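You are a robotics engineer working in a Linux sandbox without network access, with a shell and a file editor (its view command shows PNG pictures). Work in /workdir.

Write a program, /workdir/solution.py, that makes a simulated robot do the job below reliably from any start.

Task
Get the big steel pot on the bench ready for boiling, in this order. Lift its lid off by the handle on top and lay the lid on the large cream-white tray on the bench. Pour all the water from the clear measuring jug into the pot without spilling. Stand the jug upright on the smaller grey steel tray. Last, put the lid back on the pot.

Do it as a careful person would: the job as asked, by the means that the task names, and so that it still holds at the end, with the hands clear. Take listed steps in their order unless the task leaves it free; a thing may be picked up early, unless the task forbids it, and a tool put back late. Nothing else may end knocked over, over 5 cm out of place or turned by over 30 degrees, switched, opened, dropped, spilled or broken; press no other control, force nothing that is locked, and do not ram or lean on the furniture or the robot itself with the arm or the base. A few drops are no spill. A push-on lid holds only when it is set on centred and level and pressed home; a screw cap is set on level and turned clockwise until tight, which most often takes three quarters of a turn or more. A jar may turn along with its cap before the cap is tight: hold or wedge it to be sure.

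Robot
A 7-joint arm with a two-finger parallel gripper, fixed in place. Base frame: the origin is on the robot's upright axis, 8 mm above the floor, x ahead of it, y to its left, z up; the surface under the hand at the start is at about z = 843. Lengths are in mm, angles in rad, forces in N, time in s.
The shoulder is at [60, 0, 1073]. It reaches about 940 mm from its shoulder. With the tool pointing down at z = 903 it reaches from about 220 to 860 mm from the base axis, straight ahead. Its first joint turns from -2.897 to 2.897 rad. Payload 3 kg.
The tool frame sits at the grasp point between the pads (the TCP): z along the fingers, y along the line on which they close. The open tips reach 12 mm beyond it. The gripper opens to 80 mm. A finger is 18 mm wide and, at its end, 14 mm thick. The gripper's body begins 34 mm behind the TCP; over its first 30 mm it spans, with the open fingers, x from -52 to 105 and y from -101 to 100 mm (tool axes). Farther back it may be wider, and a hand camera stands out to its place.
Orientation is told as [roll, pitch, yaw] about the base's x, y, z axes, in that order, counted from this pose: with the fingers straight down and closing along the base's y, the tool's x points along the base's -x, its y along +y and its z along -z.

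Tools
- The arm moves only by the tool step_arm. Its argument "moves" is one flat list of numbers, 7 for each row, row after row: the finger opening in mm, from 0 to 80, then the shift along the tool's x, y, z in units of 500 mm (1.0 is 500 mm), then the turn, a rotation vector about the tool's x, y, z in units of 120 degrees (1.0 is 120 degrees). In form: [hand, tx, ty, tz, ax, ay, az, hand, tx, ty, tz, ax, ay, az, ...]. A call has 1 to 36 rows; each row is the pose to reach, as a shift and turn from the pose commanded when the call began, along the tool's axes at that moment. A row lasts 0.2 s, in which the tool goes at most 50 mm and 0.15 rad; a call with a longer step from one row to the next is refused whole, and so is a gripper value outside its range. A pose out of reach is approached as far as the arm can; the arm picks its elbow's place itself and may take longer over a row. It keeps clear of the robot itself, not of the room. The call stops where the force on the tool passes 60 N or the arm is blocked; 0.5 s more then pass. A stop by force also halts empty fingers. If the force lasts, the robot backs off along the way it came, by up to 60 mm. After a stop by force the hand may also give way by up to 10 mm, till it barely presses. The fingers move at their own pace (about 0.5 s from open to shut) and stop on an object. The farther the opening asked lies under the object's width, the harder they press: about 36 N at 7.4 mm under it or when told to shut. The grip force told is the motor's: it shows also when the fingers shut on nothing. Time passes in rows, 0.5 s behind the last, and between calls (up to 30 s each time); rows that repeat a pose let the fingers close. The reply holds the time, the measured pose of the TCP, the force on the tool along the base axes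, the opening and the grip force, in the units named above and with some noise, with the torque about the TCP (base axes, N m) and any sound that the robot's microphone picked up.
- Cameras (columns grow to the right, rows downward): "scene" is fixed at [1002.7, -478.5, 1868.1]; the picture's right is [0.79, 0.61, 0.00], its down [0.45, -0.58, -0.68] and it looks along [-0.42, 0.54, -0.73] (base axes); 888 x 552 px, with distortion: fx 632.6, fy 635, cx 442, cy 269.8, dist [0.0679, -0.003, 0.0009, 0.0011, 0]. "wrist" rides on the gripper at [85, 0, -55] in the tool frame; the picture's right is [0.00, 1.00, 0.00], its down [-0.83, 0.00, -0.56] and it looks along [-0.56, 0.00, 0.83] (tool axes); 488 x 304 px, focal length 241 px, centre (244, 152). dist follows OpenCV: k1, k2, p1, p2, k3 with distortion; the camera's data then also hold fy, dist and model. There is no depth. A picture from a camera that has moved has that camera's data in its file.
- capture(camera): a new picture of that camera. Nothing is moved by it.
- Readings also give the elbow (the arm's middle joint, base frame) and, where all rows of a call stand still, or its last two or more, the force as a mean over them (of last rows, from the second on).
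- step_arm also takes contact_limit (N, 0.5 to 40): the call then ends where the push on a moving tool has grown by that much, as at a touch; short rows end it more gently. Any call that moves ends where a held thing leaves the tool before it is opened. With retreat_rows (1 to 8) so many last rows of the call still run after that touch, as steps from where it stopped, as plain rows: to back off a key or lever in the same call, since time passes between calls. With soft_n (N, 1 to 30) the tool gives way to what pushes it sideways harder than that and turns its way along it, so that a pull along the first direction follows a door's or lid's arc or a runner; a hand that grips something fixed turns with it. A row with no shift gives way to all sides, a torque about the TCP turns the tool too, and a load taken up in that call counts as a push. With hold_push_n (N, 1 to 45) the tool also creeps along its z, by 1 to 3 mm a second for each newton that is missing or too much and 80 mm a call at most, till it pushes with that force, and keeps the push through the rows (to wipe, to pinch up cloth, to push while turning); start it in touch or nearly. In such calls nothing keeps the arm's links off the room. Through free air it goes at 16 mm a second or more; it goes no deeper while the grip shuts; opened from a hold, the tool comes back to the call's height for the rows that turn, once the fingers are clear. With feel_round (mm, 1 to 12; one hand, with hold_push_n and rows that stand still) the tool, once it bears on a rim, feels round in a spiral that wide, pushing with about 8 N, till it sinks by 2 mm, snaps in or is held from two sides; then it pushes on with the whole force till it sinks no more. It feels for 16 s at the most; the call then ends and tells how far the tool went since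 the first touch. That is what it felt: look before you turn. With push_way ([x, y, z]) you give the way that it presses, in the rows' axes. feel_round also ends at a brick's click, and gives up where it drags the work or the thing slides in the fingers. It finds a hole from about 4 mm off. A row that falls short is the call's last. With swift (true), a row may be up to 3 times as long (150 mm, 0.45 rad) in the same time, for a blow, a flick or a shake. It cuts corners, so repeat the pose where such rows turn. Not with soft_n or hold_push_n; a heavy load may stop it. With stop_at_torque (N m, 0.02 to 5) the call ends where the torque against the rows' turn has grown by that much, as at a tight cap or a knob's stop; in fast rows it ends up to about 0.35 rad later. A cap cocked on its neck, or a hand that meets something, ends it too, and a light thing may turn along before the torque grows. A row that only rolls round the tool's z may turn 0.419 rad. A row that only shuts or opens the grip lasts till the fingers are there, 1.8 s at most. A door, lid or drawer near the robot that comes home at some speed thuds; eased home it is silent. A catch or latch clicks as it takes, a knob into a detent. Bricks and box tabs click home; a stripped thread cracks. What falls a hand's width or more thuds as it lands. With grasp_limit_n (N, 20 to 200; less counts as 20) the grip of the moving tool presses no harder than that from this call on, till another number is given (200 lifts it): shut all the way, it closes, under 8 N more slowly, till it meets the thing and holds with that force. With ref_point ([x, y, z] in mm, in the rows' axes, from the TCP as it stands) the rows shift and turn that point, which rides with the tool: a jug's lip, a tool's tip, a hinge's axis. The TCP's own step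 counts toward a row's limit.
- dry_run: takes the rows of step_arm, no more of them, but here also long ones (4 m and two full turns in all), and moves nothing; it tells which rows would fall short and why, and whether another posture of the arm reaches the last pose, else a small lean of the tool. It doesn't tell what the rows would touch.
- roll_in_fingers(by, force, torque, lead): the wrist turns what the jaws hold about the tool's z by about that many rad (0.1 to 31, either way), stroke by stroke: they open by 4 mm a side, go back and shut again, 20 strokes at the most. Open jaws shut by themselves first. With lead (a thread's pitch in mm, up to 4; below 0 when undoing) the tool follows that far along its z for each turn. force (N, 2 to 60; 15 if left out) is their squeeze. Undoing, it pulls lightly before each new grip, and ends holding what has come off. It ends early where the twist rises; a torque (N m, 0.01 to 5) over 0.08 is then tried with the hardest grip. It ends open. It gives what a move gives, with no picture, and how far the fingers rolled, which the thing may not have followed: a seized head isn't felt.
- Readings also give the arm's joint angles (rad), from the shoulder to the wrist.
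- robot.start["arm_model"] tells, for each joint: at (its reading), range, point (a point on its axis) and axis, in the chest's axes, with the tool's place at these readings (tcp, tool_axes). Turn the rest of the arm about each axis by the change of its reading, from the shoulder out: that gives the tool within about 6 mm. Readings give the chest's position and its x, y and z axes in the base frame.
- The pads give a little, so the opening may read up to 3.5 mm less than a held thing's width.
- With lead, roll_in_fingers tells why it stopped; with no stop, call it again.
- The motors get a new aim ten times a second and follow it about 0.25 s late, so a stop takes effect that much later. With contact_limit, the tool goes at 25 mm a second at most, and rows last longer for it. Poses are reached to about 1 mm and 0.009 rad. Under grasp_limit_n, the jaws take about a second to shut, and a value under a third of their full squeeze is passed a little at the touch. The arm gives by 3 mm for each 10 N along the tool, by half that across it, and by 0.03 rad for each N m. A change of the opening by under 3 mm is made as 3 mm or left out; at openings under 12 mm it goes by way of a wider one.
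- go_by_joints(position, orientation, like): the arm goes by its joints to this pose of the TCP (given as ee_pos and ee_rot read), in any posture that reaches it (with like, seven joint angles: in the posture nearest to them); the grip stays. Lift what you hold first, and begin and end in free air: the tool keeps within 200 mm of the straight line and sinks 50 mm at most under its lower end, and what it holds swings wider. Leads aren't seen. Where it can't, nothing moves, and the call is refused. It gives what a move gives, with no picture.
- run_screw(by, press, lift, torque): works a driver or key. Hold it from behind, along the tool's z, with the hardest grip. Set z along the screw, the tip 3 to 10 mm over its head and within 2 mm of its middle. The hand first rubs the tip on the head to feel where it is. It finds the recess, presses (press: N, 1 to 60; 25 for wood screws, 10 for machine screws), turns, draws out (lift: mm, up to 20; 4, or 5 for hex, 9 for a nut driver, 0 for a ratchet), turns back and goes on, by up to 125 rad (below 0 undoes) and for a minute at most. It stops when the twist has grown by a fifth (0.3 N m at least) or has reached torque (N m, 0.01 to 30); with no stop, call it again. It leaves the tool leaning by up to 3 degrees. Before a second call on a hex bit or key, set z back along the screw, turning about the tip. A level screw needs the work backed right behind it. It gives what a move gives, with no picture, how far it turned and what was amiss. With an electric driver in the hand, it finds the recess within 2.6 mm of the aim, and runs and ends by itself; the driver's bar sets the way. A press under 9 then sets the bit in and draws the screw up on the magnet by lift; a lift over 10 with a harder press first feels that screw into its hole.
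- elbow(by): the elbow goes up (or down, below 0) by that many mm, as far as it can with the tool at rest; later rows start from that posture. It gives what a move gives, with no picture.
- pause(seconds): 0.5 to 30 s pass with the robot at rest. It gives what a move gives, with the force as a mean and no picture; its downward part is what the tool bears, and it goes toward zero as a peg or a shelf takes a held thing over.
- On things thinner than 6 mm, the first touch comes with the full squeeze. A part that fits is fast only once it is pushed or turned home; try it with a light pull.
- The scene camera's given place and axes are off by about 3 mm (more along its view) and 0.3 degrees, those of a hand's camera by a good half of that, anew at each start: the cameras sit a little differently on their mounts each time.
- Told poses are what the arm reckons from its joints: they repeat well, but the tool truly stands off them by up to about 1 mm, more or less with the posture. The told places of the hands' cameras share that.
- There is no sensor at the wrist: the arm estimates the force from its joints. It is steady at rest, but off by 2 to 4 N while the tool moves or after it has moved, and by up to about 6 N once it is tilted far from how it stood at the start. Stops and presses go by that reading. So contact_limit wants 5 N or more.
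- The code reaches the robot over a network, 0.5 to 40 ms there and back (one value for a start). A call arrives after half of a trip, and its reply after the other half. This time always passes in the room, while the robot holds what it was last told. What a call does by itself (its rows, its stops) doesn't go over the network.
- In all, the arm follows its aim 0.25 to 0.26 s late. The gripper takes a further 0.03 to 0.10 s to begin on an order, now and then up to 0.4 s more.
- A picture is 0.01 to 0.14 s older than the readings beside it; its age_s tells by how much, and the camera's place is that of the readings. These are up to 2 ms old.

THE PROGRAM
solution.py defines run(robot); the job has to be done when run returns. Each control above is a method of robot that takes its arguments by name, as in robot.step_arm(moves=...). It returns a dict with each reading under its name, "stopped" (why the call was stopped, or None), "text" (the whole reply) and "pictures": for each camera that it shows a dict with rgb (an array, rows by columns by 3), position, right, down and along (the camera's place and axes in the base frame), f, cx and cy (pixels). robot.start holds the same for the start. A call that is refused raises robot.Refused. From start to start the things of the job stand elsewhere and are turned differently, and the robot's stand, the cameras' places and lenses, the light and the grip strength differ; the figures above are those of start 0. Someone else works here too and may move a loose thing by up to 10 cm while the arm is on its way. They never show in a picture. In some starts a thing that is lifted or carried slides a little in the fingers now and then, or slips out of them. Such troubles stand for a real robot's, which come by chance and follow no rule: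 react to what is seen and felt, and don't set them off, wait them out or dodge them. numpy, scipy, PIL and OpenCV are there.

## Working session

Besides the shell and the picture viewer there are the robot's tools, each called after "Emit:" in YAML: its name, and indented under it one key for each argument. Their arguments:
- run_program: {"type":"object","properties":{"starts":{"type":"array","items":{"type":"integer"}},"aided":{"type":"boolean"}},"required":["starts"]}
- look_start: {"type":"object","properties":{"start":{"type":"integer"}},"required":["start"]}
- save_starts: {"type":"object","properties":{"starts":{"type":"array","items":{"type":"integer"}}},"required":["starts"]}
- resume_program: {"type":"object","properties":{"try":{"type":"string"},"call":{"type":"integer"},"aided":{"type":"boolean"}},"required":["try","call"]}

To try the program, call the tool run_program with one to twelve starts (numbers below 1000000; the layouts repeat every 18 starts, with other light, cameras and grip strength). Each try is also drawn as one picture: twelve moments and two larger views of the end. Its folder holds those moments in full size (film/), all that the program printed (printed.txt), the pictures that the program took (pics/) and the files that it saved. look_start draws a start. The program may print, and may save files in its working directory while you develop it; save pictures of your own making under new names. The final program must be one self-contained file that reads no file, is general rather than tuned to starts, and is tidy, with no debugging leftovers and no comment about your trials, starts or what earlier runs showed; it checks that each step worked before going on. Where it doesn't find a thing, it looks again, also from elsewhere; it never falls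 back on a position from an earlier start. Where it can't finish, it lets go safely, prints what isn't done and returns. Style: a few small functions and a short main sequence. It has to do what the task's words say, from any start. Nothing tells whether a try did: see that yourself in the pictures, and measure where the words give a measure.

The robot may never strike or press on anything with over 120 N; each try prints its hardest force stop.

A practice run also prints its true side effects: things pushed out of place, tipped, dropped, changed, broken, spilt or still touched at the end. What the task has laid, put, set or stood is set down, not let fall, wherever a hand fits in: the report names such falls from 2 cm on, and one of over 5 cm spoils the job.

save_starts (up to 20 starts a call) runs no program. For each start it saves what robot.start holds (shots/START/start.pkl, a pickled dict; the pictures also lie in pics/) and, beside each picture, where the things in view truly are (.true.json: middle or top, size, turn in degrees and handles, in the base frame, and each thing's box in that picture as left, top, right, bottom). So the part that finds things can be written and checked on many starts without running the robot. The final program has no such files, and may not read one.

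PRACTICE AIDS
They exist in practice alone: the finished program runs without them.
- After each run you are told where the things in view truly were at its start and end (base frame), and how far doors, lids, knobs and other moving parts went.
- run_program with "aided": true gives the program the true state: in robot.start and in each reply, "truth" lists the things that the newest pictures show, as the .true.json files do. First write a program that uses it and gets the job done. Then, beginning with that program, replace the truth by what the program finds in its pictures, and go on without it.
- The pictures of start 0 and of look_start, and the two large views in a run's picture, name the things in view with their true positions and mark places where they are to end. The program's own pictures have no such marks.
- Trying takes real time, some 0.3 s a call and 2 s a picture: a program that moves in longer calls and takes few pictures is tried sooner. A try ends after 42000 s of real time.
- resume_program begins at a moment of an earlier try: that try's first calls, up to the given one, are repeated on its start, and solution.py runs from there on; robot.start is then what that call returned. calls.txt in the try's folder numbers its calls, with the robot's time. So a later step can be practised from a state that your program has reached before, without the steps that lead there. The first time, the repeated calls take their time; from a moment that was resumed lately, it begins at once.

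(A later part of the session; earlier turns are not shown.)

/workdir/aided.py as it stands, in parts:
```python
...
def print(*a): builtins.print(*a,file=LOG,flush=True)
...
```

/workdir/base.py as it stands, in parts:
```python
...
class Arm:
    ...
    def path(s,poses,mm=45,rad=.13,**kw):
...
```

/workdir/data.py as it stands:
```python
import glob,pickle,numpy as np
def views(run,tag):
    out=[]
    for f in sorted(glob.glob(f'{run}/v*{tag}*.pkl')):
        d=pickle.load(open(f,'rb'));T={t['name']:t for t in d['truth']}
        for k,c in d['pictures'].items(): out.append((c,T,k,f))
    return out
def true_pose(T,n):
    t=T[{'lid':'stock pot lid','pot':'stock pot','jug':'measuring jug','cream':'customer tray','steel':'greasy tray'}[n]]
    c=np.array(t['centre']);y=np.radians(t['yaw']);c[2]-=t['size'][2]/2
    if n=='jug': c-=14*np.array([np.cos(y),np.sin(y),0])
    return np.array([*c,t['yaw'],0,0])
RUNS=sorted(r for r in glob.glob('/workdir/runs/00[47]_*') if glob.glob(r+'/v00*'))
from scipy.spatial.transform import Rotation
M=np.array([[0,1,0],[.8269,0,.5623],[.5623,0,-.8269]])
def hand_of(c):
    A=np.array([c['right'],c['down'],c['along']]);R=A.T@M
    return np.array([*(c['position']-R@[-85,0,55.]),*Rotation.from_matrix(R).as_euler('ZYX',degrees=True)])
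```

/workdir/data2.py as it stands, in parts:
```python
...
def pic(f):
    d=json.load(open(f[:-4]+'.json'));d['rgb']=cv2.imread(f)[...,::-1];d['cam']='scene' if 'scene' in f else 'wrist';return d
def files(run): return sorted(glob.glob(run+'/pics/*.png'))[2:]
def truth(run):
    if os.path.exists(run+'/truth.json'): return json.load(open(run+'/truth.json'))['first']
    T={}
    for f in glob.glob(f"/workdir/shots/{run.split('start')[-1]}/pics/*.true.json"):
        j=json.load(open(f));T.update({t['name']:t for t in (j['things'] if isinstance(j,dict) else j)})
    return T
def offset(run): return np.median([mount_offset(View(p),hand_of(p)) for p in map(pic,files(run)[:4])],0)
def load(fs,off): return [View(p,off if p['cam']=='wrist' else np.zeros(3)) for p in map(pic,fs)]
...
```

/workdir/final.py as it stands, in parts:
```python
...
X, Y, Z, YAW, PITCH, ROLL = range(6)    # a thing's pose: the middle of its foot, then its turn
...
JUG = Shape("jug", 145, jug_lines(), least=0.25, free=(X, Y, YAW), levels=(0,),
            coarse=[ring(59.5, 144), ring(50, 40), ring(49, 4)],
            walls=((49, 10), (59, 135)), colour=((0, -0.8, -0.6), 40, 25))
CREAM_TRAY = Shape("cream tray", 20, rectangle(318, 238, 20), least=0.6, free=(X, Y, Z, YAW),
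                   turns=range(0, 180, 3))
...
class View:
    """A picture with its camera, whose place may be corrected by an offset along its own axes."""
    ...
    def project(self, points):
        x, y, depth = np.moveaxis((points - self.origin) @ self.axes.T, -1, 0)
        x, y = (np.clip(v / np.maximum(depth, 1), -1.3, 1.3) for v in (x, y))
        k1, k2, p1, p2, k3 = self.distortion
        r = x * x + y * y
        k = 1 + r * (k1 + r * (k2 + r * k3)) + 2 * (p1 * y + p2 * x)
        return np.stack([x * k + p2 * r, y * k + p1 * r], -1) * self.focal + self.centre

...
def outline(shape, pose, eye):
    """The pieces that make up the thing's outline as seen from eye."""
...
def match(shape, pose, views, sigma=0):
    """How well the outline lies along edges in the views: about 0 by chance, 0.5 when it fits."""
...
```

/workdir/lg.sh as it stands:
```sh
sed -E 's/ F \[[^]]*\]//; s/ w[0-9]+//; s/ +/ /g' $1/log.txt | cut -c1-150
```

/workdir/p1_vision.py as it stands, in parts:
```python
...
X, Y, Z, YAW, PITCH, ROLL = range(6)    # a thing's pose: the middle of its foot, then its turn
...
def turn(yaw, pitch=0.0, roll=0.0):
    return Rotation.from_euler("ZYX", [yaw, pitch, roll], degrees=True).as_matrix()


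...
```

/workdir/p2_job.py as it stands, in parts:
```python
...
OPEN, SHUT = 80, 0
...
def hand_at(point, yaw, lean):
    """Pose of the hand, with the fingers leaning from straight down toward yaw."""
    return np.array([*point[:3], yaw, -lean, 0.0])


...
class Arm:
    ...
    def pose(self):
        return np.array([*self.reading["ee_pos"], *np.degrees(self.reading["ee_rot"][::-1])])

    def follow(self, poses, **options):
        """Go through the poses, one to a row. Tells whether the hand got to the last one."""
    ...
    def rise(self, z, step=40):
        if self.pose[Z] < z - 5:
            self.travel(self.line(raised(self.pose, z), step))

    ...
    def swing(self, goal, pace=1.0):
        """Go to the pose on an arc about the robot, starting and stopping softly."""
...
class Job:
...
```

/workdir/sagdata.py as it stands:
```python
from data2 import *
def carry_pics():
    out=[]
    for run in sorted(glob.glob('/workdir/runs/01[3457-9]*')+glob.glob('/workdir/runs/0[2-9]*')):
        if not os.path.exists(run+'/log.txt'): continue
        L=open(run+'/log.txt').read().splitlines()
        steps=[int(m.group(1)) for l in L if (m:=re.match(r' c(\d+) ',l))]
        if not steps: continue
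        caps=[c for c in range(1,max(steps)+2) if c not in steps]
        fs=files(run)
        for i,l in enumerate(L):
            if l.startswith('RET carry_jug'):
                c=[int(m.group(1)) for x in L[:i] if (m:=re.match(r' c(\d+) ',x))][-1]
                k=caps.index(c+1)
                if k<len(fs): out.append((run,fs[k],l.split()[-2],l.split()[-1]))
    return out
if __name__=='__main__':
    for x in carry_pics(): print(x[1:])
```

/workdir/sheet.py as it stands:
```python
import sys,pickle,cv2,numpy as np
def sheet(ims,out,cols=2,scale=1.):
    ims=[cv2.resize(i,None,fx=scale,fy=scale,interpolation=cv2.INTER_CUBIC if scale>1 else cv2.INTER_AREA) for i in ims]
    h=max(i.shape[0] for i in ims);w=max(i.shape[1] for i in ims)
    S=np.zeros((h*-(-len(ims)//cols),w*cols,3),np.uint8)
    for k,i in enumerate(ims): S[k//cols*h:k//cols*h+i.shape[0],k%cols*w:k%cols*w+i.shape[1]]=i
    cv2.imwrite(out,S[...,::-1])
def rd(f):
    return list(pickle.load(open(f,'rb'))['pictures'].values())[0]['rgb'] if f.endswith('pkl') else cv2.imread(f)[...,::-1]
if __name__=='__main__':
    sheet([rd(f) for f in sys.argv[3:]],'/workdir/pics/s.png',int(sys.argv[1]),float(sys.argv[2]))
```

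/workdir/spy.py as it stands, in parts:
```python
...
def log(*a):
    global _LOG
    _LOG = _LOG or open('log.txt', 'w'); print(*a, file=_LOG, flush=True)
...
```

```bash
cd /workdir; bash lg.sh runs/018_start300 | sed -n '/find_things/,$p' | head -32; echo; sed -E 's/ w[0-9]+//; s/ +/ /g' runs/018_start301/log.txt | sed -n '/lay_lid_on_tray/,$p' | sed -n 12,48p | cut -c1-170
```

```text
RET attempt ['find_things'] True 
 c20 step t59.4 [373.3, 249.2, 1308.5] [ 0.1 15.2 38.3] gap 80.0 q [ 0.8 -0.3 -0.1 1.7 -0. 2. 0. ] 
 c21 step t62.2 [453.8, 421.7, 1273.2] [-0.1 -9.5 -3.3] gap 80.0 q [ 0.8 0. 0.1 1.6 -0.1 1.5 0.9] 
 c23 step t66.4 [559.9, 286.6, 1271.8] [ 0. -9.6 80.2] gap 80.0 q [ 0.6 -0. -0.1 1.6 0.1 1.5 -0.9] 
FIND lid 2 views [ 581.4 413.8 1050.1 0. -0.3 -0. ] 0.85 c24 pic12 err 0.5 0.1 truetilt 0.0
 c25 step t69.7 [557.8, 396.5, 1167.3] [ -0.2 -25. 38.6] gap 80.0 q [ 0.7 0. 0. 2. -0. 0.7 0. ] 
FIND lid 1 views [ 582.7 414.1 1050.1 0. -0.3 -0. ] 0.59 c26 pic13 err 1.7 0.1 truetilt 0.0
FIND lid 1 views [ 582.8 413.9 1050.1 0. 0. 0. ] 0.63 c26 pic13 err 1.8 0.1 truetilt 0.0
 c27 step t74.0 [581.5, 413.0, 1104.8] [ -0.2 -25.1 38.6] gap 80.0 q [ 0.7 0.1 0. 2. -0. 0.6 0. ] 
 c28 step t75.3 [581.5, 413.1, 1104.1] [ -0.2 -25.1 38.6] gap 40.1 q [ 0.7 0.1 0. 2. -0. 0.6 0. ] 
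 c29 step t77.1 [580.9, 412.7, 1139.6] [ -0.2 -25. 38.6] gap 40.1 q [ 0.7 0.1 0. 1.9 -0. 0.7 0. ] 
 c30 step t82.0 [233.5, 420.5, 1139.3] [ -0.1 -25. 117.5] gap 40.1 q [ 1.1 -0.5 -0. 2.4 0.4 0.9 -1.2] 
FIND cream tray 1 views [251.9 401.3 859. 137.4 0. 0. ] 0.81 c31 pic14 err 25.9 1.0 truetilt 0.0
FIND cream tray 1 views [251.8 401.5 859. 137.3 0. 0. ] 0.81 c31 pic14 err 25.7 1.0 truetilt 0.0
RET has_moved ['cream tray', ''] True 
 c32 step t83.3 [251.9, 401.2, 1138.6] [ -0.1 -25.1 114.6] gap 40.1 q [ 1. -0.5 -0. 2.5 0.4 0.9 -1.2] 
 c33 step t86.0 [251.5, 400.5, 968.4] [ 0.4 -25.1 114.5] gap 40.1 q [ 1.1 -0.2 -0.1 2.7 0.7 0.5 -1.5] 
 c34 step t89.2 [252.5, 401.9, 926.2] [ 0.1 -25.1 114.6] gap 40.3 q [ 1.2 -0.1 -0.1 2.7 0.9 0.4 -1.7] stopped in row 13: the force on the tool changed
 c35 step t90.8 [252.6, 401.9, 926.2] [ 0. -25.1 114.6] gap 44.3 q [ 1.2 -0.1 -0.1 2.7 0.9 0.4 -1.7] 
 c36 step t91.9 [252.6, 401.9, 926.2] [ 0. -25.1 114.6] gap 80.0 q [ 1.2 -0.1 -0.1 2.7 0.9 0.4 -1.7] 
 c37 step t93.1 [264.5, 373.1, 989.2] [ 0. -25.1 114.6] gap 80.0 q [ 1.1 -0.3 -0.1 2.7 0.6 0.6 -1.5] 
 c38 step t94.5 [263.9, 373.8, 1139.2] [ 0. -25. 114.6] gap 80.0 q [ 1. -0.5 -0. 2.5 0.4 1. -1.3] 
 c39 step t96.9 [267.8, 351.5, 1139.3] [ 0. 11.8 106.2] gap 80.0 q [ 0.8 -0.4 0.2 2.3 -0.1 1.4 -0.8] 
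 c41 step t101.1 [202.1, 380.5, 1138.8] [-0.1 12.2 22.6] gap 80.0 q [ 0.7 -0.4 0.4 2.3 0.3 1.4 0.6] 
FIND lid 2 views [252. 401.8 871.1 0. -0.6 0.1] 0.72 c42 pic16 err 1.1 0.1 truetilt 0.0
 c43 step t102.5 [191.5, 375.7, 1138.5] [-0.1 12.2 22.1] gap 80.0 q [ 0.7 -0.4 0.4 2.3 0.3 1.4 0.6] 
 c45 step t106.7 [270.1, 338.2, 1139.7] [ 0. 12.1 106.6] gap 80.0 q [ 0.8 -0.4 0.2 2.3 -0.1 1.4 -0.8] 
FIND cream tray 2 views [232.7 420.4 858.8 137.4 0. 0. ] 0.95 c46 pic18 err 1.4 0.8 truetilt 0.0
 c47 step t108.8 [270.1, 338.2, 1139.6] [ 0. 12.1 106.6] gap 80.0 q [ 0.8 -0.4 0.2 2.3 -0.1 1.4 -0.8] 
 c48 step t109.8 [270.1, 338.2, 1139.6] [ 0.1 12.1 106.6] gap 80.0 q [ 0.8 -0.4 0.2 2.3 -0.1 1.4 -0.8] 
 c49 step t110.7 [270.1, 338.2, 1139.6] [ 0.1 12.1 106.6] gap 80.0 q [ 0.8 -0.4 0.2 2.3 -0.1 1.4 -0.8] 
 c50 step t111.4 [269.9, 338.1, 1159.2] [ 0. 12. 106.6] gap 80.0 q [ 0.8 -0.4 0.2 2.2 -0.1 1.4 -0.8] 

 c57 step t127.2 [385.9, 222.1, 1148.1] [ 0.2 11.7 -12.3] F [-0.4, 0.0, -2.4] gap 80.0 q [ 0.2 -0.4 0.3 2.3 0.2 1.5 0.6] 
FIND jug 2 views [431.7 211.2 849.6 355.6 0. 0. ] 0.52 c58 pic25 err 3.3 0.1 truetilt 0.0
 c59 step t129.6 [498.4, 205.7, 1095.1] [-0.1 12.2 -4.4] F [1.0, -1.9, -2.9] gap 80.0 q [ 0.1 -0.1 0.2 2.1 0.1 1.3 0.4] 
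FIND jug 1 views [433.3 211.2 849.6 178. 0. 0. ] 0.47 c60 pic26 err 1.7 0.1 truetilt 0.0
FIND jug 1 views [433.3 211.2 849.6 178. 0. 0. ] 0.47 c60 pic26 err 1.8 0.1 truetilt 0.0
 c61 step t136.0 [497.8, 206.5, 985.5] [-0.1 12.1 -4.4] F [1.5, -0.2, -2.8] gap 80.0 q [0.2 0. 0.3 2.2 0.1 1.1 0.4] 
 c62 step t137.4 [498.1, 206.4, 985.6] [ 0. 12. -4.4] F [1.1, -0.1, -3.0] gap 21.8 q [0.2 0. 0.3 2.2 0.1 1.1 0.4] 
 c63 step t144.9 [499.1, 206.9, 1211.7] [ 0.1 12.2 -4.4] F [-0.2, 0.2, -8.3] gap 21.8 q [ 0.1 -0.1 0.2 1.8 0.1 1.6 0.5] 
 c64 step t152.3 [338.5, 391.3, 1211.3] [ 0.2 12.1 112.7] F [0.9, 0.1, -7.7] gap 21.8 q [ 0.5 -0.2 0.5 1.9 -0.1 1.5 -1. ] 
RET carry_jug ['', '', ''] 4 4
 c66 step t154.7 [407.9, 490.5, 1230.4] [ 0. -8.6 112.9] F [0.5, -2.3, -7.2] gap 21.8 q [ 0.5 0.1 0.5 1.6 0.1 1.4 -1. ] 
FIND pot 1 views [556.3 462.5 849.6 0. 0. 0. ] 0.48 c67 pic28 err 2.7 -0.9 truetilt 0.0
FIND pot 1 views [556.3 462.5 849.6 0. 0. 0. ] 0.48 c67 pic28 err 2.7 -0.9 truetilt 0.0
RET has_moved ['pot', ''] False 
 c68 step t158.2 [417.6, 493.7, 1232.7] [ 0. -12.2 113. ] F [-0.2, -3.1, -7.8] gap 21.8 q [ 0.5 0.1 0.4 1.6 0.1 1.4 -1.1] 
 c69 step t159.2 [409.4, 489.6, 1230.6] [ -0.1 -9.4 113. ] F [0.9, 0.8, -7.7] gap 21.8 q [ 0.5 0.1 0.4 1.6 0.1 1.4 -1.1] 
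 c70 step t160.8 [337.3, 391.7, 1212.0] [ 0.2 12.1 112.6] F [-0.7, 0.3, -7.4] gap 21.8 q [ 0.5 -0.2 0.5 1.9 -0.1 1.5 -1. ] 
RET attempt ['pour'] True 
 c71 step t166.2 [608.2, 50.2, 1212.8] [ 0.4 12.3 170.2] F [0.4, 0.9, -4.9] gap 21.8 q [ 0.2 -0.2 -0.1 1.9 -0.1 1.2 -2.8] 
RET carry_jug ['', '', ''] 8 13
 c73 step t168.1 [672.5, 74.6, 1067.5] [ -0.1 19.5 170.2] F [0.6, 0.7, -5.2] gap 21.9 q [ 0.2 0.1 -0.1 2.1 -0.2 0.7 -2.7] 
FIND steel tray 2 views [737.6 60.2 848.1 153.1 0. 0. ] 0.68 c75 pic31 err 1.0 -1.9 truetilt 0.0
FIND steel tray 2 views [737.6 60.2 848.1 153.1 0. 0. ] 0.68 c75 pic31 err 1.0 -1.9 truetilt 0.0
RET has_moved ['steel tray', '', ''] False 
 c76 step t169.8 [673.2, 72.9, 1030.3] [ 0. 20.2 170.2] F [0.0, 0.2, -5.6] gap 21.9 q [ 0.2 0.1 -0.1 2.1 -0.2 0.6 -2.7] 
 c77 step t171.8 [672.8, 72.9, 1010.7] [ -0.1 20.4 170.1] F [0.4, 1.6, -5.5] gap 21.8 q [ 0.2 0.1 -0.1 2.2 -0.2 0.5 -2.7] stopped in row 8: the force on the tool changed 
 c78 step t172.8 [673.0, 72.8, 1011.1] [ -0.1 20.4 170.1] F [0.5, 1.5, -5.7] gap 21.8 q [ 0.2 0.1 -0.1 2.2 -0.2 0.5 -2.7] 
 c79 step t176.3 [673.6, 73.3, 1211.0] [ -0.1 20.4 170.2] F [-0.1, 2.4, -6.4] gap 21.8 q [ 0.2 -0. -0.1 1.8 -0.1 1. -2.8] 
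 c80 step t183.0 [590.1, 151.1, 1211.8] [ 0.3 16.3 83.5] F [0.2, 2.3, -6.0] gap 21.8 q [ 0.3 0.1 0. 1.6 -0.3 1.6 -1.1] 
 c81 step t189.9 [498.0, 207.2, 1211.7] [ 0.1 12.1 -4.8] F [1.0, -0.6, -8.0] gap 21.8 q [ 0.3 -0.1 0.1 1.8 0.1 1.6 0.5] 
 c82 step t197.6 [498.5, 206.4, 1067.9] [ 0.1 12.1 -4.8] F [1.2, -0.3, -6.8] gap 21.8 q [ 0.3 -0.1 0.1 2.1 0.1 1.3 0.4] 
 c83 step t200.8 [499.2, 207.5, 1025.3] [ 0.1 12.1 -4.7] F [1.6, 0.3, -6.1] gap 21.8 q [ 0.3 -0. 0.1 2.2 0.1 1.2 0.4] stopped in row 13: the force on the tool changed by 
 c84 step t201.8 [498.9, 206.4, 1025.3] [ 0. 11.6 -4.8] F [0.7, 0.5, -3.3] gap 24.8 q [ 0.3 -0. 0.1 2.2 0.1 1.2 0.4] 
MOVED measuring jug [-111. -32. 2.] 201.8
 c85 step t203.1 [498.9, 206.4, 1025.2] [ 0. 11.7 -4.8] F [0.7, 0.6, -3.3] gap 80.0 q [ 0.3 -0. 0.1 2.2 0.1 1.2 0.4] 
MOVED measuring jug [ 406. 276. -878.] 203.1
 c86 step t204.5 [499.3, 206.0, 1149.8] [ 0. 11.6 -4.8] F [-0.1, 0.6, -0.8] gap 80.0 q [ 0.3 -0.1 0.1 2. 0.1 1.5 0.5] thud, thud, thud
```

```bash
cd /workdir; for s in 300 308; do bash lg.sh runs/018_start$s | sed '/find_things/,$d' | grep FIND; done; grep -h "FIND cream tray 1 views" runs/018*/log.txt | awk '{print $(NF-3)}' | tr '\n' ' '; echo; grep  "RET carry_jug" runs/018*/log.txt | awk '{print substr($1,15,3), $(NF-1), $NF}' | tr '\n' ';'; ls runs/018_start301/pics | grep png | sed -n 28,36p; ls runs/018_start300/pics | grep scene.png | head -4; ls runs/018_start301/film
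```

```text
FIND cream tray 5 views [233.1 419.5 860.8 137.4 0. 0. ] 0.94 c9 pic5 err 0.5 2.8 truetilt 0.0
FIND steel tray 5 views [ 760.9 -125.8 857.6 61.2 0. 0. ] 0.62 c9 pic5 err 3.1 -0.4 truetilt 0.0
FIND lid 5 views [ 581.2 413.4 1050.1 0. -0.7 0.4] 0.39 c9 pic5 err 0.6 0.1 truetilt 0.0
FIND jug 5 views [508.5 69.6 855.8 64.1 0. 0. ] 0.43 c9 pic5 err 0.2 -2.7 truetilt 0.0
FIND cream tray 2 views [233.2 419.9 859. 137.5 0. 0. ] 1.13 c13 pic7 err 1.0 1.0 truetilt 0.0
FIND cream tray 1 views [241.4 433.7 859. 137.4 0. 0. ] 1.10 c14 pic8 err 16.9 1.0 truetilt 0.0
FIND cream tray 1 views [241.5 433.4 859. 137.3 0. 0. ] 1.10 c14 pic8 err 16.7 1.0 truetilt 0.0
FIND steel tray 2 views [ 759.2 -125.7 858.7 61. 0. 0. ] 0.78 c19 pic10 err 1.7 0.7 truetilt 0.0
FIND cream tray 5 views [161.8 412.8 842.3 149. 0. 0. ] 0.80 c9 pic5 err 1.1 -0.7 truetilt 0.0
FIND steel tray 5 views [ 768.1 -145.2 834.6 59.3 0. 0. ] 0.64 c9 pic5 err 9.6 -8.4 truetilt 0.0
FIND lid 5 views [ 548.4 398.3 1031. 0. -0.6 0.6] 0.52 c9 pic5 err 4.6 -4.0 truetilt 0.0
FIND jug 5 views [502.4 40.5 838.3 44.2 0. 0. ] 0.52 c9 pic5 err 1.1 -5.2 truetilt 0.0
FIND cream tray 2 views [160.8 411.5 844.1 149.2 0. 0. ] 1.08 c13 pic7 err 0.5 1.1 truetilt 0.0
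FIND cream tray 1 views [170.1 405.8 844.1 149.5 0. 0. ] 1.04 c14 pic8 err 11.0 1.1 truetilt 0.0
FIND cream tray 1 views [170.2 405.7 844.1 149.4 0. 0. ] 1.04 c14 pic8 err 11.2 1.1 truetilt 0.0
FIND steel tray 2 views [ 760.8 -142.1 843.2 59. 0. 0. ] 0.76 c18 pic10 err 1.8 0.2 truetilt 0.0
7.0 7.1 0.8 0.7 16.9 16.7 25.9 25.7 25.5 25.6 26.0 25.8 28.5 25.4 25.2 25.4 7.8 7.8 4.2 4.2 6.9 7.1 0.8 1.0 6.8 7.0 1.7 1.6 11.0 11.0 1.2 1.5 6.3 6.2 24.1 24.2 5.5 15.0 1.6 1.6 2.6 2.5 1.5 1.5 11.0 11.2 27.1 26.7 25.4 25.6 27.2 26.7 27.3 25.7 25.7 25.5 3.6 3.5 1.2 1.2 13.8 13.8 0.7 0.6 
225 1 1;225 9 10;301 4 4;301 8 13;302 0 0;302 0 1;303 0 1;303 0 0;304 3 4;304 3 4;305 0 1;305 0 1;306 0 1;306 0 1;307 0 0;307 0 1;309 1 1;309 2 1;310 1 1;310 2 2;074_wrist.png
081_wrist.png
084_scene.png
090_wrist.png
092_wrist.png
093_scene.png
108_wrist.png
111_wrist.png
113_wrist.png
000_scene.png
010_scene.png
016_scene.png
038_scene.png
00_0s.png
01_34s.png
02_56s.png
03_79s.png
04_92s.png
05_113s.png
06_136s.png
07_155s.png
08_183s.png
09_223s.png
10_245s.png
11_274s.png
```

```bash
cd /workdir; cat > /tmp/a.py <<'E'
import sys; sys.path.insert(0,'/workdir')
from data2 import *
from sheet import sheet
ims=[]
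for s in (300,308,304):
    run=f'/workdir/runs/018_start{s}';T=truth(run)['customer tray'];c=np.array(T['centre']);c[2]-=T['size'][2]/2
    for f in [f for f in files(run) if 'scene' in f][1:3]:
        p=pic(f);v=View(p);u=v.project(c).astype(int)
        im=p['rgb'].copy();x0,y0=max(u[0]-80,0),max(u[1]-70,0)
        im=cv2.resize(im[y0:y0+120,x0:x0+160],None,fx=3.5,fy=3.5,interpolation=cv2.INTER_CUBIC)
        for q in v.project(outline(CREAM_TRAY,np.array([*c,T['yaw'],0,0]),v.origin))[0][::2]:
            cv2.circle(im,tuple(((q-[x0,y0]+.5)*3.5).astype(int)),1,(255,0,0),-1)
        ims.append(im)
sheet(ims,'/workdir/pics/s.png',2)
E
python3 /tmp/a.py
```

```text
(no output)
```

View /workdir/pics/s.png

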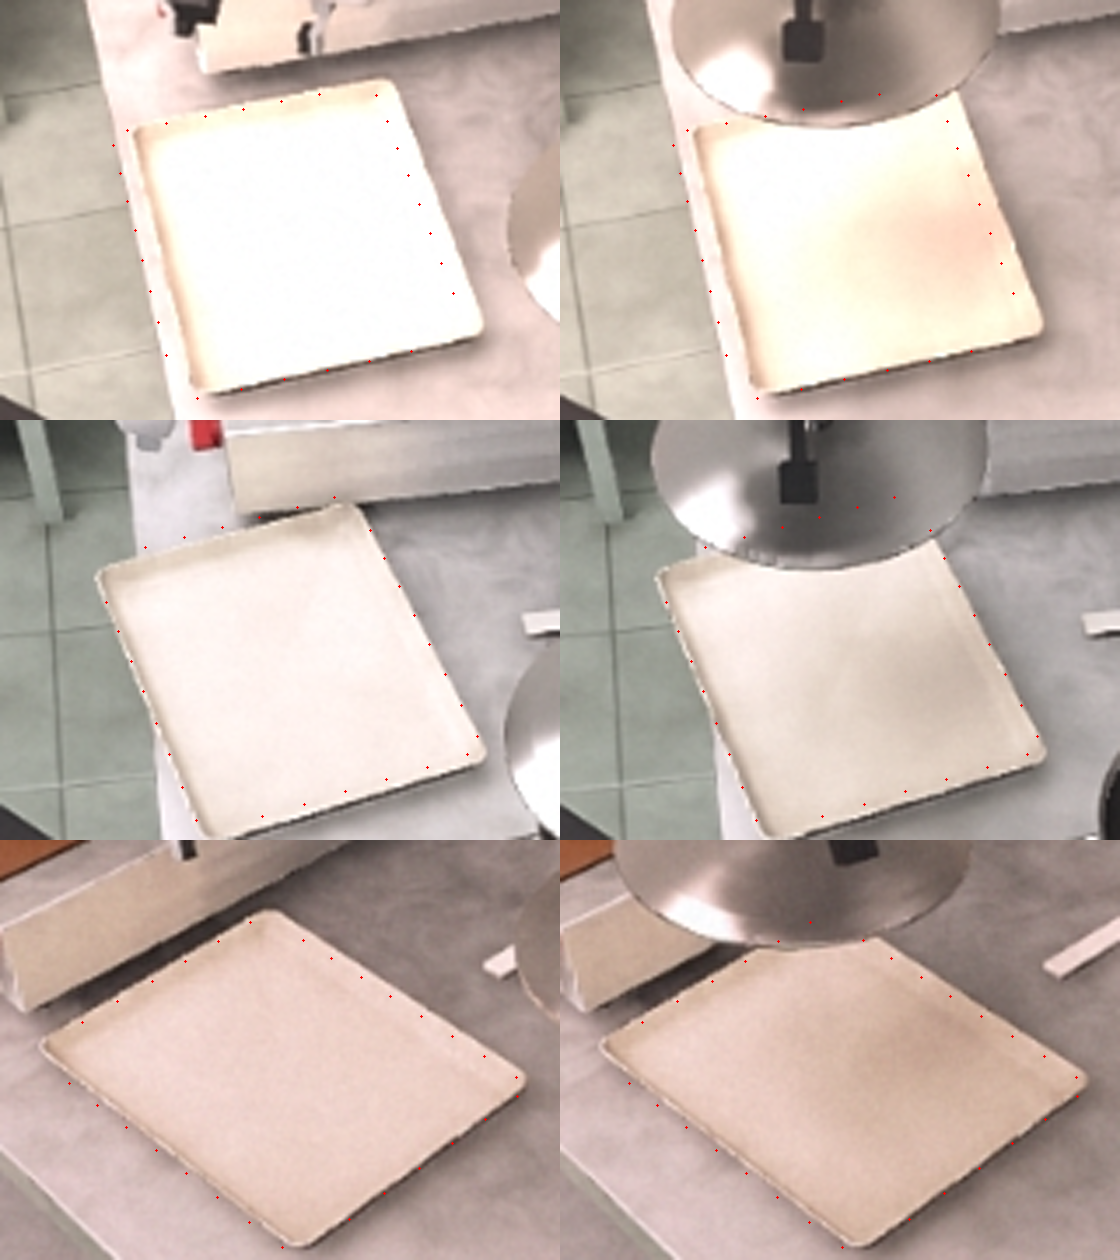

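```bash
cd /workdir; cat p1_vision.py p2_job.py > solution.py; cat >> solution.py <<'E'

np.set_printoptions(precision=1, suppress=True, linewidth=200)
def run(robot):
    job = Job.__new__(Job); arm = Arm(robot); arm.opening = SHUT
    def show(tag):
        r = arm.reading
        t = [t for t in r.get('truth', []) if t['name'] == 'measuring jug']
        if t:
            t = t[0]; rel = (np.array(t['centre']) - arm.pose[:3]) @ turn(*arm.pose[YAW:]) @ turn(0, -12)
            print(tag, r['time'], r['contact_force'][2], r['finger_gap'], r['gripper_force'], rel, t['tilt'])
    show('start')
    arm.rise(1211, step=6.5); show('lift')
    a = arm.pose
    for k in range(4):
        arm.follow([arm.pose] * 15); show('still')
    b = hand_at([338.5, 391.3, 1211.3], 112.7, -12); c = hand_at([608, 50, 1212], 170, -12)
    for k in range(2):
        arm.swing(b, .75); show('b')
        arm.swing(hand_at([407.9, 490.5, 1230.4], 112.9, 9), .55); show('ready')
        arm.swing(b); show('b')
        arm.swing(c, .75); show('c')
        arm.swing(c - [0, 0, 120, 0, 0, 0]); show('down')
        arm.swing(c); show('up')
    robot.capture(camera='scene'); robot.capture(camera='wrist')
E
python3 sheet.py 3 1.0 runs/018_start301/pics/081_wrist.png runs/018_start301/pics/090_wrist.png runs/018_start301/pics/092_wrist.png
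```

```text
(no output)
```

Emit:
resume_program:
  try: "018_start301"
  call: 62
  aided: true

```text
start 301: the program ran to its end; ended at 197 s after 19 calls; force stops 0; side effects: kitchen jug is still touched; picture: runs/019_start301/film.png
truly, at the start (base frame, mm): stock pot lid middle [471.0, 531.0, 1071.0], turned -38.0 degrees; customer tray middle [144.0, 554.0, 860.0], turned 151.0 degrees; measuring jug middle [449.0, 210.0, 922.0], turned -4.0 degrees; stock pot middle [559.0, 462.0, 946.0], turned 52.0 degrees; greasy tray middle [737.0, 61.0, 865.0], turned 153.0 degrees
truly, at the end (base frame, mm): stock pot lid middle [143.0, 554.0, 893.0], turned 41.0 degrees; customer tray middle [144.0, 554.0, 860.0], turned 151.0 degrees; measuring jug middle [638.0, 45.0, 1128.0], turned 170.0 degrees; stock pot middle [559.0, 462.0, 946.0], turned 52.0 degrees; greasy tray middle [737.0, 61.0, 865.0], turned 153.0 degrees
truly, parts that move: film wrapper power switch turns from 0 (shut) to 90 (open) degrees: 0 at the start, 0 to 0 on the way, 0 at the end; packing bench drawer one slides from 0 (shut) to 288 (open) mm: 0 at the start, 0 to 0 on the way, 0 at the end; packing bench drawer two slides from 0 (shut) to 288 (open) mm: 0 at the start, 0 to 0 on the way, 0 at the end
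start 137.4 -3.0 21.8 38.2 [-53.3  -0.4 -63.4] 0
lift 144.9 -7.8 21.8 37.9 [-52.9  -0.1 -63.5] 0
still 148.4 -7.7 21.8 37.7 [-52.9  -0.2 -63.6] 0
still 152.0 -7.7 21.8 37.8 [-52.9  -0.2 -63.6] 0
still 155.5 -7.6 21.8 37.5 [-52.9  -0.3 -63.6] 0
still 159.1 -7.7 21.8 37.9 [-52.9  -0.2 -63.6] 0
b 166.4 -5.1 21.8 38.1 [-49.5  -0.1 -67.9] 4
ready 168.8 -7.3 21.8 37.4 [-48.8   0.8 -67.4] 25
b 170.5 -5.8 21.8 37.8 [-42.7   0.1 -73.6] 11
c 175.8 -4.3 21.8 37.7 [-37.8   0.3 -77.2] 14
down 177.4 -4.9 21.9 37.6 [-37.5   0.7 -77.3] 15
up 178.9 -6.2 21.8 37.6 [-30.6   0.3 -82.1] 21
b 184.3 -6.9 21.8 38.0 [-30.5   0.4 -82.2] 20
ready 186.7 -6.4 21.8 37.9 [-30.1   0.7 -81.9] 42
b 188.5 -5.8 21.8 38.0 [-31.6   0.3 -84.3] 21
c 193.9 -5.4 21.8 38.1 [-31.1   0.2 -83.7] 20
down 195.4 -6.6 21.8 38.5 [-31.2  -0.2 -84.7] 21
up 197.0 -6.3 21.8 38.3 [-30.8  -0.1 -84.4] 21
```

View /workdir/pics/s.png

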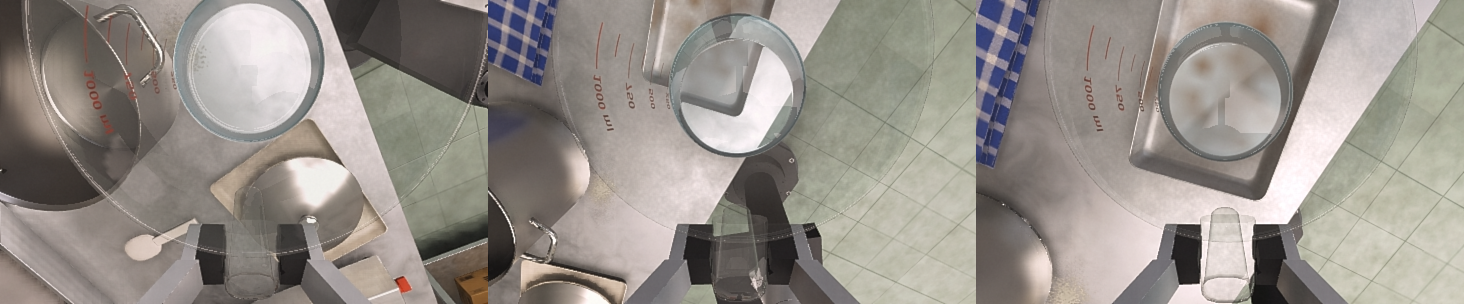

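```bash
cd /workdir; cat > t_sag2.py <<'E'
from sagdata import *
HANDLE=np.array([66.5,0,136.])
PV=[(0,0),(8,-15),(4,-15),(12,-15),(8,-10),(8,-20),(0,-15),(4,-8)]
def f(x):
    run,fn,est,true=x
    p=pic(fn);h=hand_of(p);v=load([fn],offset(run))
    back=h[PITCH]>0
    yaw=h[YAW] if back else h[YAW]+180
    o=[]
    for sg in (1.2,3):
      for px,pz in PV:
        pv=np.array([px,0,pz]);pt=h[:3]+turn(yaw)@pv
        o.append(max(range(-21,23),key=lambda s:match(JUG,np.array([*pt-turn(yaw,-s)@(HANDLE+pv),yaw,-s,0]),v,sg)))
    return run[-12:],back,int(true),o
from multiprocessing import Pool
R=Pool(2).map(f,carry_pics())
for r in R:
    if r[2]>=4 or max(abs(np.array(r[3])-r[2]))>4: print(*r)
E=np.array([np.array(r[3])-r[2] for r in R]);print(np.sqrt((E**2).mean(0)),abs(E).max(0))
E
python3 t_sag2.py
python3 - <<'E'
import glob,re
for r in sorted(glob.glob('/workdir/runs/01[3458]*')):
    L=open(r+'/log.txt').read().splitlines();z=None
    for i,l in enumerate(L):
        if l.startswith('RET carry_jug'): sag=l.split()[-2:]
        if l.startswith("RET has_moved ['steel"):
            z=float(re.findall(r'-?[\d.]+',L[i-1].split('[')[1])[2])
        elif z and 'force on the tool' in l:
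            print(r[-3:],sag,round(float(re.findall(r'-?[\d.]+',l.split('[')[1])[2])-z-140,1),end='; ');z=None
E
python3 -c "
import pickle;d=pickle.load(open('/workdir/shots/0/start.pkl','rb'));m=d['arm_model'];print([j['range'] for j in (m['joints'] if 'joints' in m else [])] or m)"
```

```text
013_start101 False 0 [-1, -1, -1, -1, -1, -1, -1, -1, -4, -4, -5, -4, -4, -4, -5, -4]
013_start101 False 1 [-2, -2, -2, -2, -2, -2, -5, -2, -4, -5, -5, -5, -4, -5, -5, -5]
013_start106 False 1 [-2, -2, -2, -2, -2, -2, -2, -2, -3, -5, -5, -4, -2, -5, -6, -5]
014_start202 False 8 [3, 3, 3, 7, 3, 3, 3, 3, 3, 3, 3, 3, 3, 3, 3, 3]
014_start202 False 8 [3, 3, 3, 7, 7, 3, 3, 3, 2, 2, 3, 2, 3, 2, 3, 2]
014_start206 False 10 [9, 10, 10, 10, 10, 10, 10, 10, 6, 10, 10, 9, 9, 10, 6, 6]
014_start206 False 19 [16, 11, 16, 19, 15, 11, 17, 16, 1, 1, 1, 1, 1, 1, 2, 1]
014_start210 True 3 [-3, 4, 4, 4, 4, 4, 4, 4, 4, 4, 4, 4, 4, 4, 4, 4]
014_start210 True 12 [11, 12, 12, 11, 12, 12, 13, 12, 11, 12, 13, 12, 12, 12, 13, 12]
014_start213 False 5 [6, 6, 6, 6, 6, 6, 6, 6, 1, 2, 2, 5, 2, 2, 1, 2]
015_start225 True 8 [1, 8, 8, 8, 8, 8, 1, 1, 1, 9, 9, 8, 9, 9, 10, 9]
015_start230 True 4 [3, 5, 6, 5, 5, 5, 6, 4, 4, 5, 5, 5, 5, 5, 5, 5]
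018_start225 True 10 [9, 10, 11, 11, 10, 11, 10, 10, 10, 11, 11, 11, 11, 11, 12, 11]
018_start301 True 4 [4, 4, 4, 4, 4, 4, 5, 4, 4, 4, 4, 4, 4, 4, 4, 4]
018_start301 True 13 [8, 14, 15, 13, 15, 12, 16, 13, 7, 14, 14, 13, 14, 13, 15, 14]
018_start303 False 1 [0, 0, 0, 0, 0, 0, 0, 0, -2, -3, -4, -3, -3, -4, -4, -3]
018_start303 False 0 [-2, -2, -2, -4, -4, -4, -2, -2, -5, -5, -10, -4, -4, -9, -10, -5]
018_start304 False 4 [3, 4, 4, 4, 4, 4, 4, 4, 0, 0, 0, 0, 0, 0, 0, 0]
018_start304 False 4 [3, 4, 4, 4, 4, 4, 3, 3, 0, 0, 0, 0, 0, 0, 0, 0]
018_start305 False 1 [-1, -1, -1, -1, -1, -1, -1, -1, -1, -1, -4, -2, -1, -5, -2, -1]
018_start306 False 1 [0, 0, 0, 0, 0, 0, 0, 0, -4, -4, -4, -4, -4, -4, -4, -4]
018_start306 False 1 [0, 0, 0, 0, 0, 0, 0, 0, -4, -4, -4, -4, -4, -4, -5, -4]
[2.1 1.9 1.6 1.3 1.6 2.  2.  1.8 3.7 3.6 3.8 3.5 3.4 3.8 3.9 3.6] [ 7  8  5  4  5  8  7  7 18 18 18 18 18 18 17 18]
101 ['0', '1'] 2.9; 106 ['0', '1'] 0.8; 121 ['2', '1'] -1.6; 201 ['1', '1'] 30.0; 202 ['3', '8'] 14.6; 205 ['3', '2'] 0.7; 206 ['16', '19'] 8.8; 210 ['11', '12'] 0.1; 213 ['6', '5'] 2.7; 217 ['2', '2'] 30.9; 219 ['1', '0'] 2.1; 201 ['0', '0'] 3.5; 217 ['0', '1'] 2.2; 225 ['1', '8'] 21.0; 230 ['3', '4'] 6.6; 236 ['2', '2'] 2.0; 225 ['9', '10'] 3.7; 301 ['8', '13'] 22.6; 302 ['0', '1'] 1.8; 303 ['0', '0'] 1.9; 304 ['3', '4'] 3.8; 305 ['0', '1'] 2.1; 306 ['0', '1'] 0.6; 307 ['0', '1'] 7.8; 309 ['2', '1'] 2.6; 310 ['2', '2'] -0.1; {'at': [0.51505, -0.34121, 0.07173, 1.75266, 0.02461, 1.7298, 0.58626], 'range': [[-2.86234, 2.86234], [-1.72788, 1.72788], [-2.86234, 2.86234], [0.10472, 3.03687], [-2.86234, 2.86234], [-0.57596, 3.12414], [-3.64774, 2.07694]], 'point': [[60.0, 0.0, 0.0], [60.0, 0.0, 0.0], [-32.0, -52.1, 297.8], [32.6, -8.7, 325.3], [336.5, 195.6, 467.4], [336.5, 195.6, 467.4], [409.7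, 244.3, 360.3]], 'axis': [[0.0, 0.0, 1.0], [-0.4926, 0.8703, 0.0], [-0.2912, -0.1648, 0.9424], [-0.55, 0.8348, -0.024], [0.8225, 0.5464, 0.1578], [-0.5534, 0.8329, 0.0004], [-0.0006, 0.0001, -1.0]], 'slides': [False, False, False, False, False, False, False], 'tcp': [409.6, 244.3, 260.3], 'tool_axes': [[-1.0, -0.0001, 0.0006], [-0.0001, 1.0, 0.0001], [-0.0006, 0.0001, -1.0]]}
```

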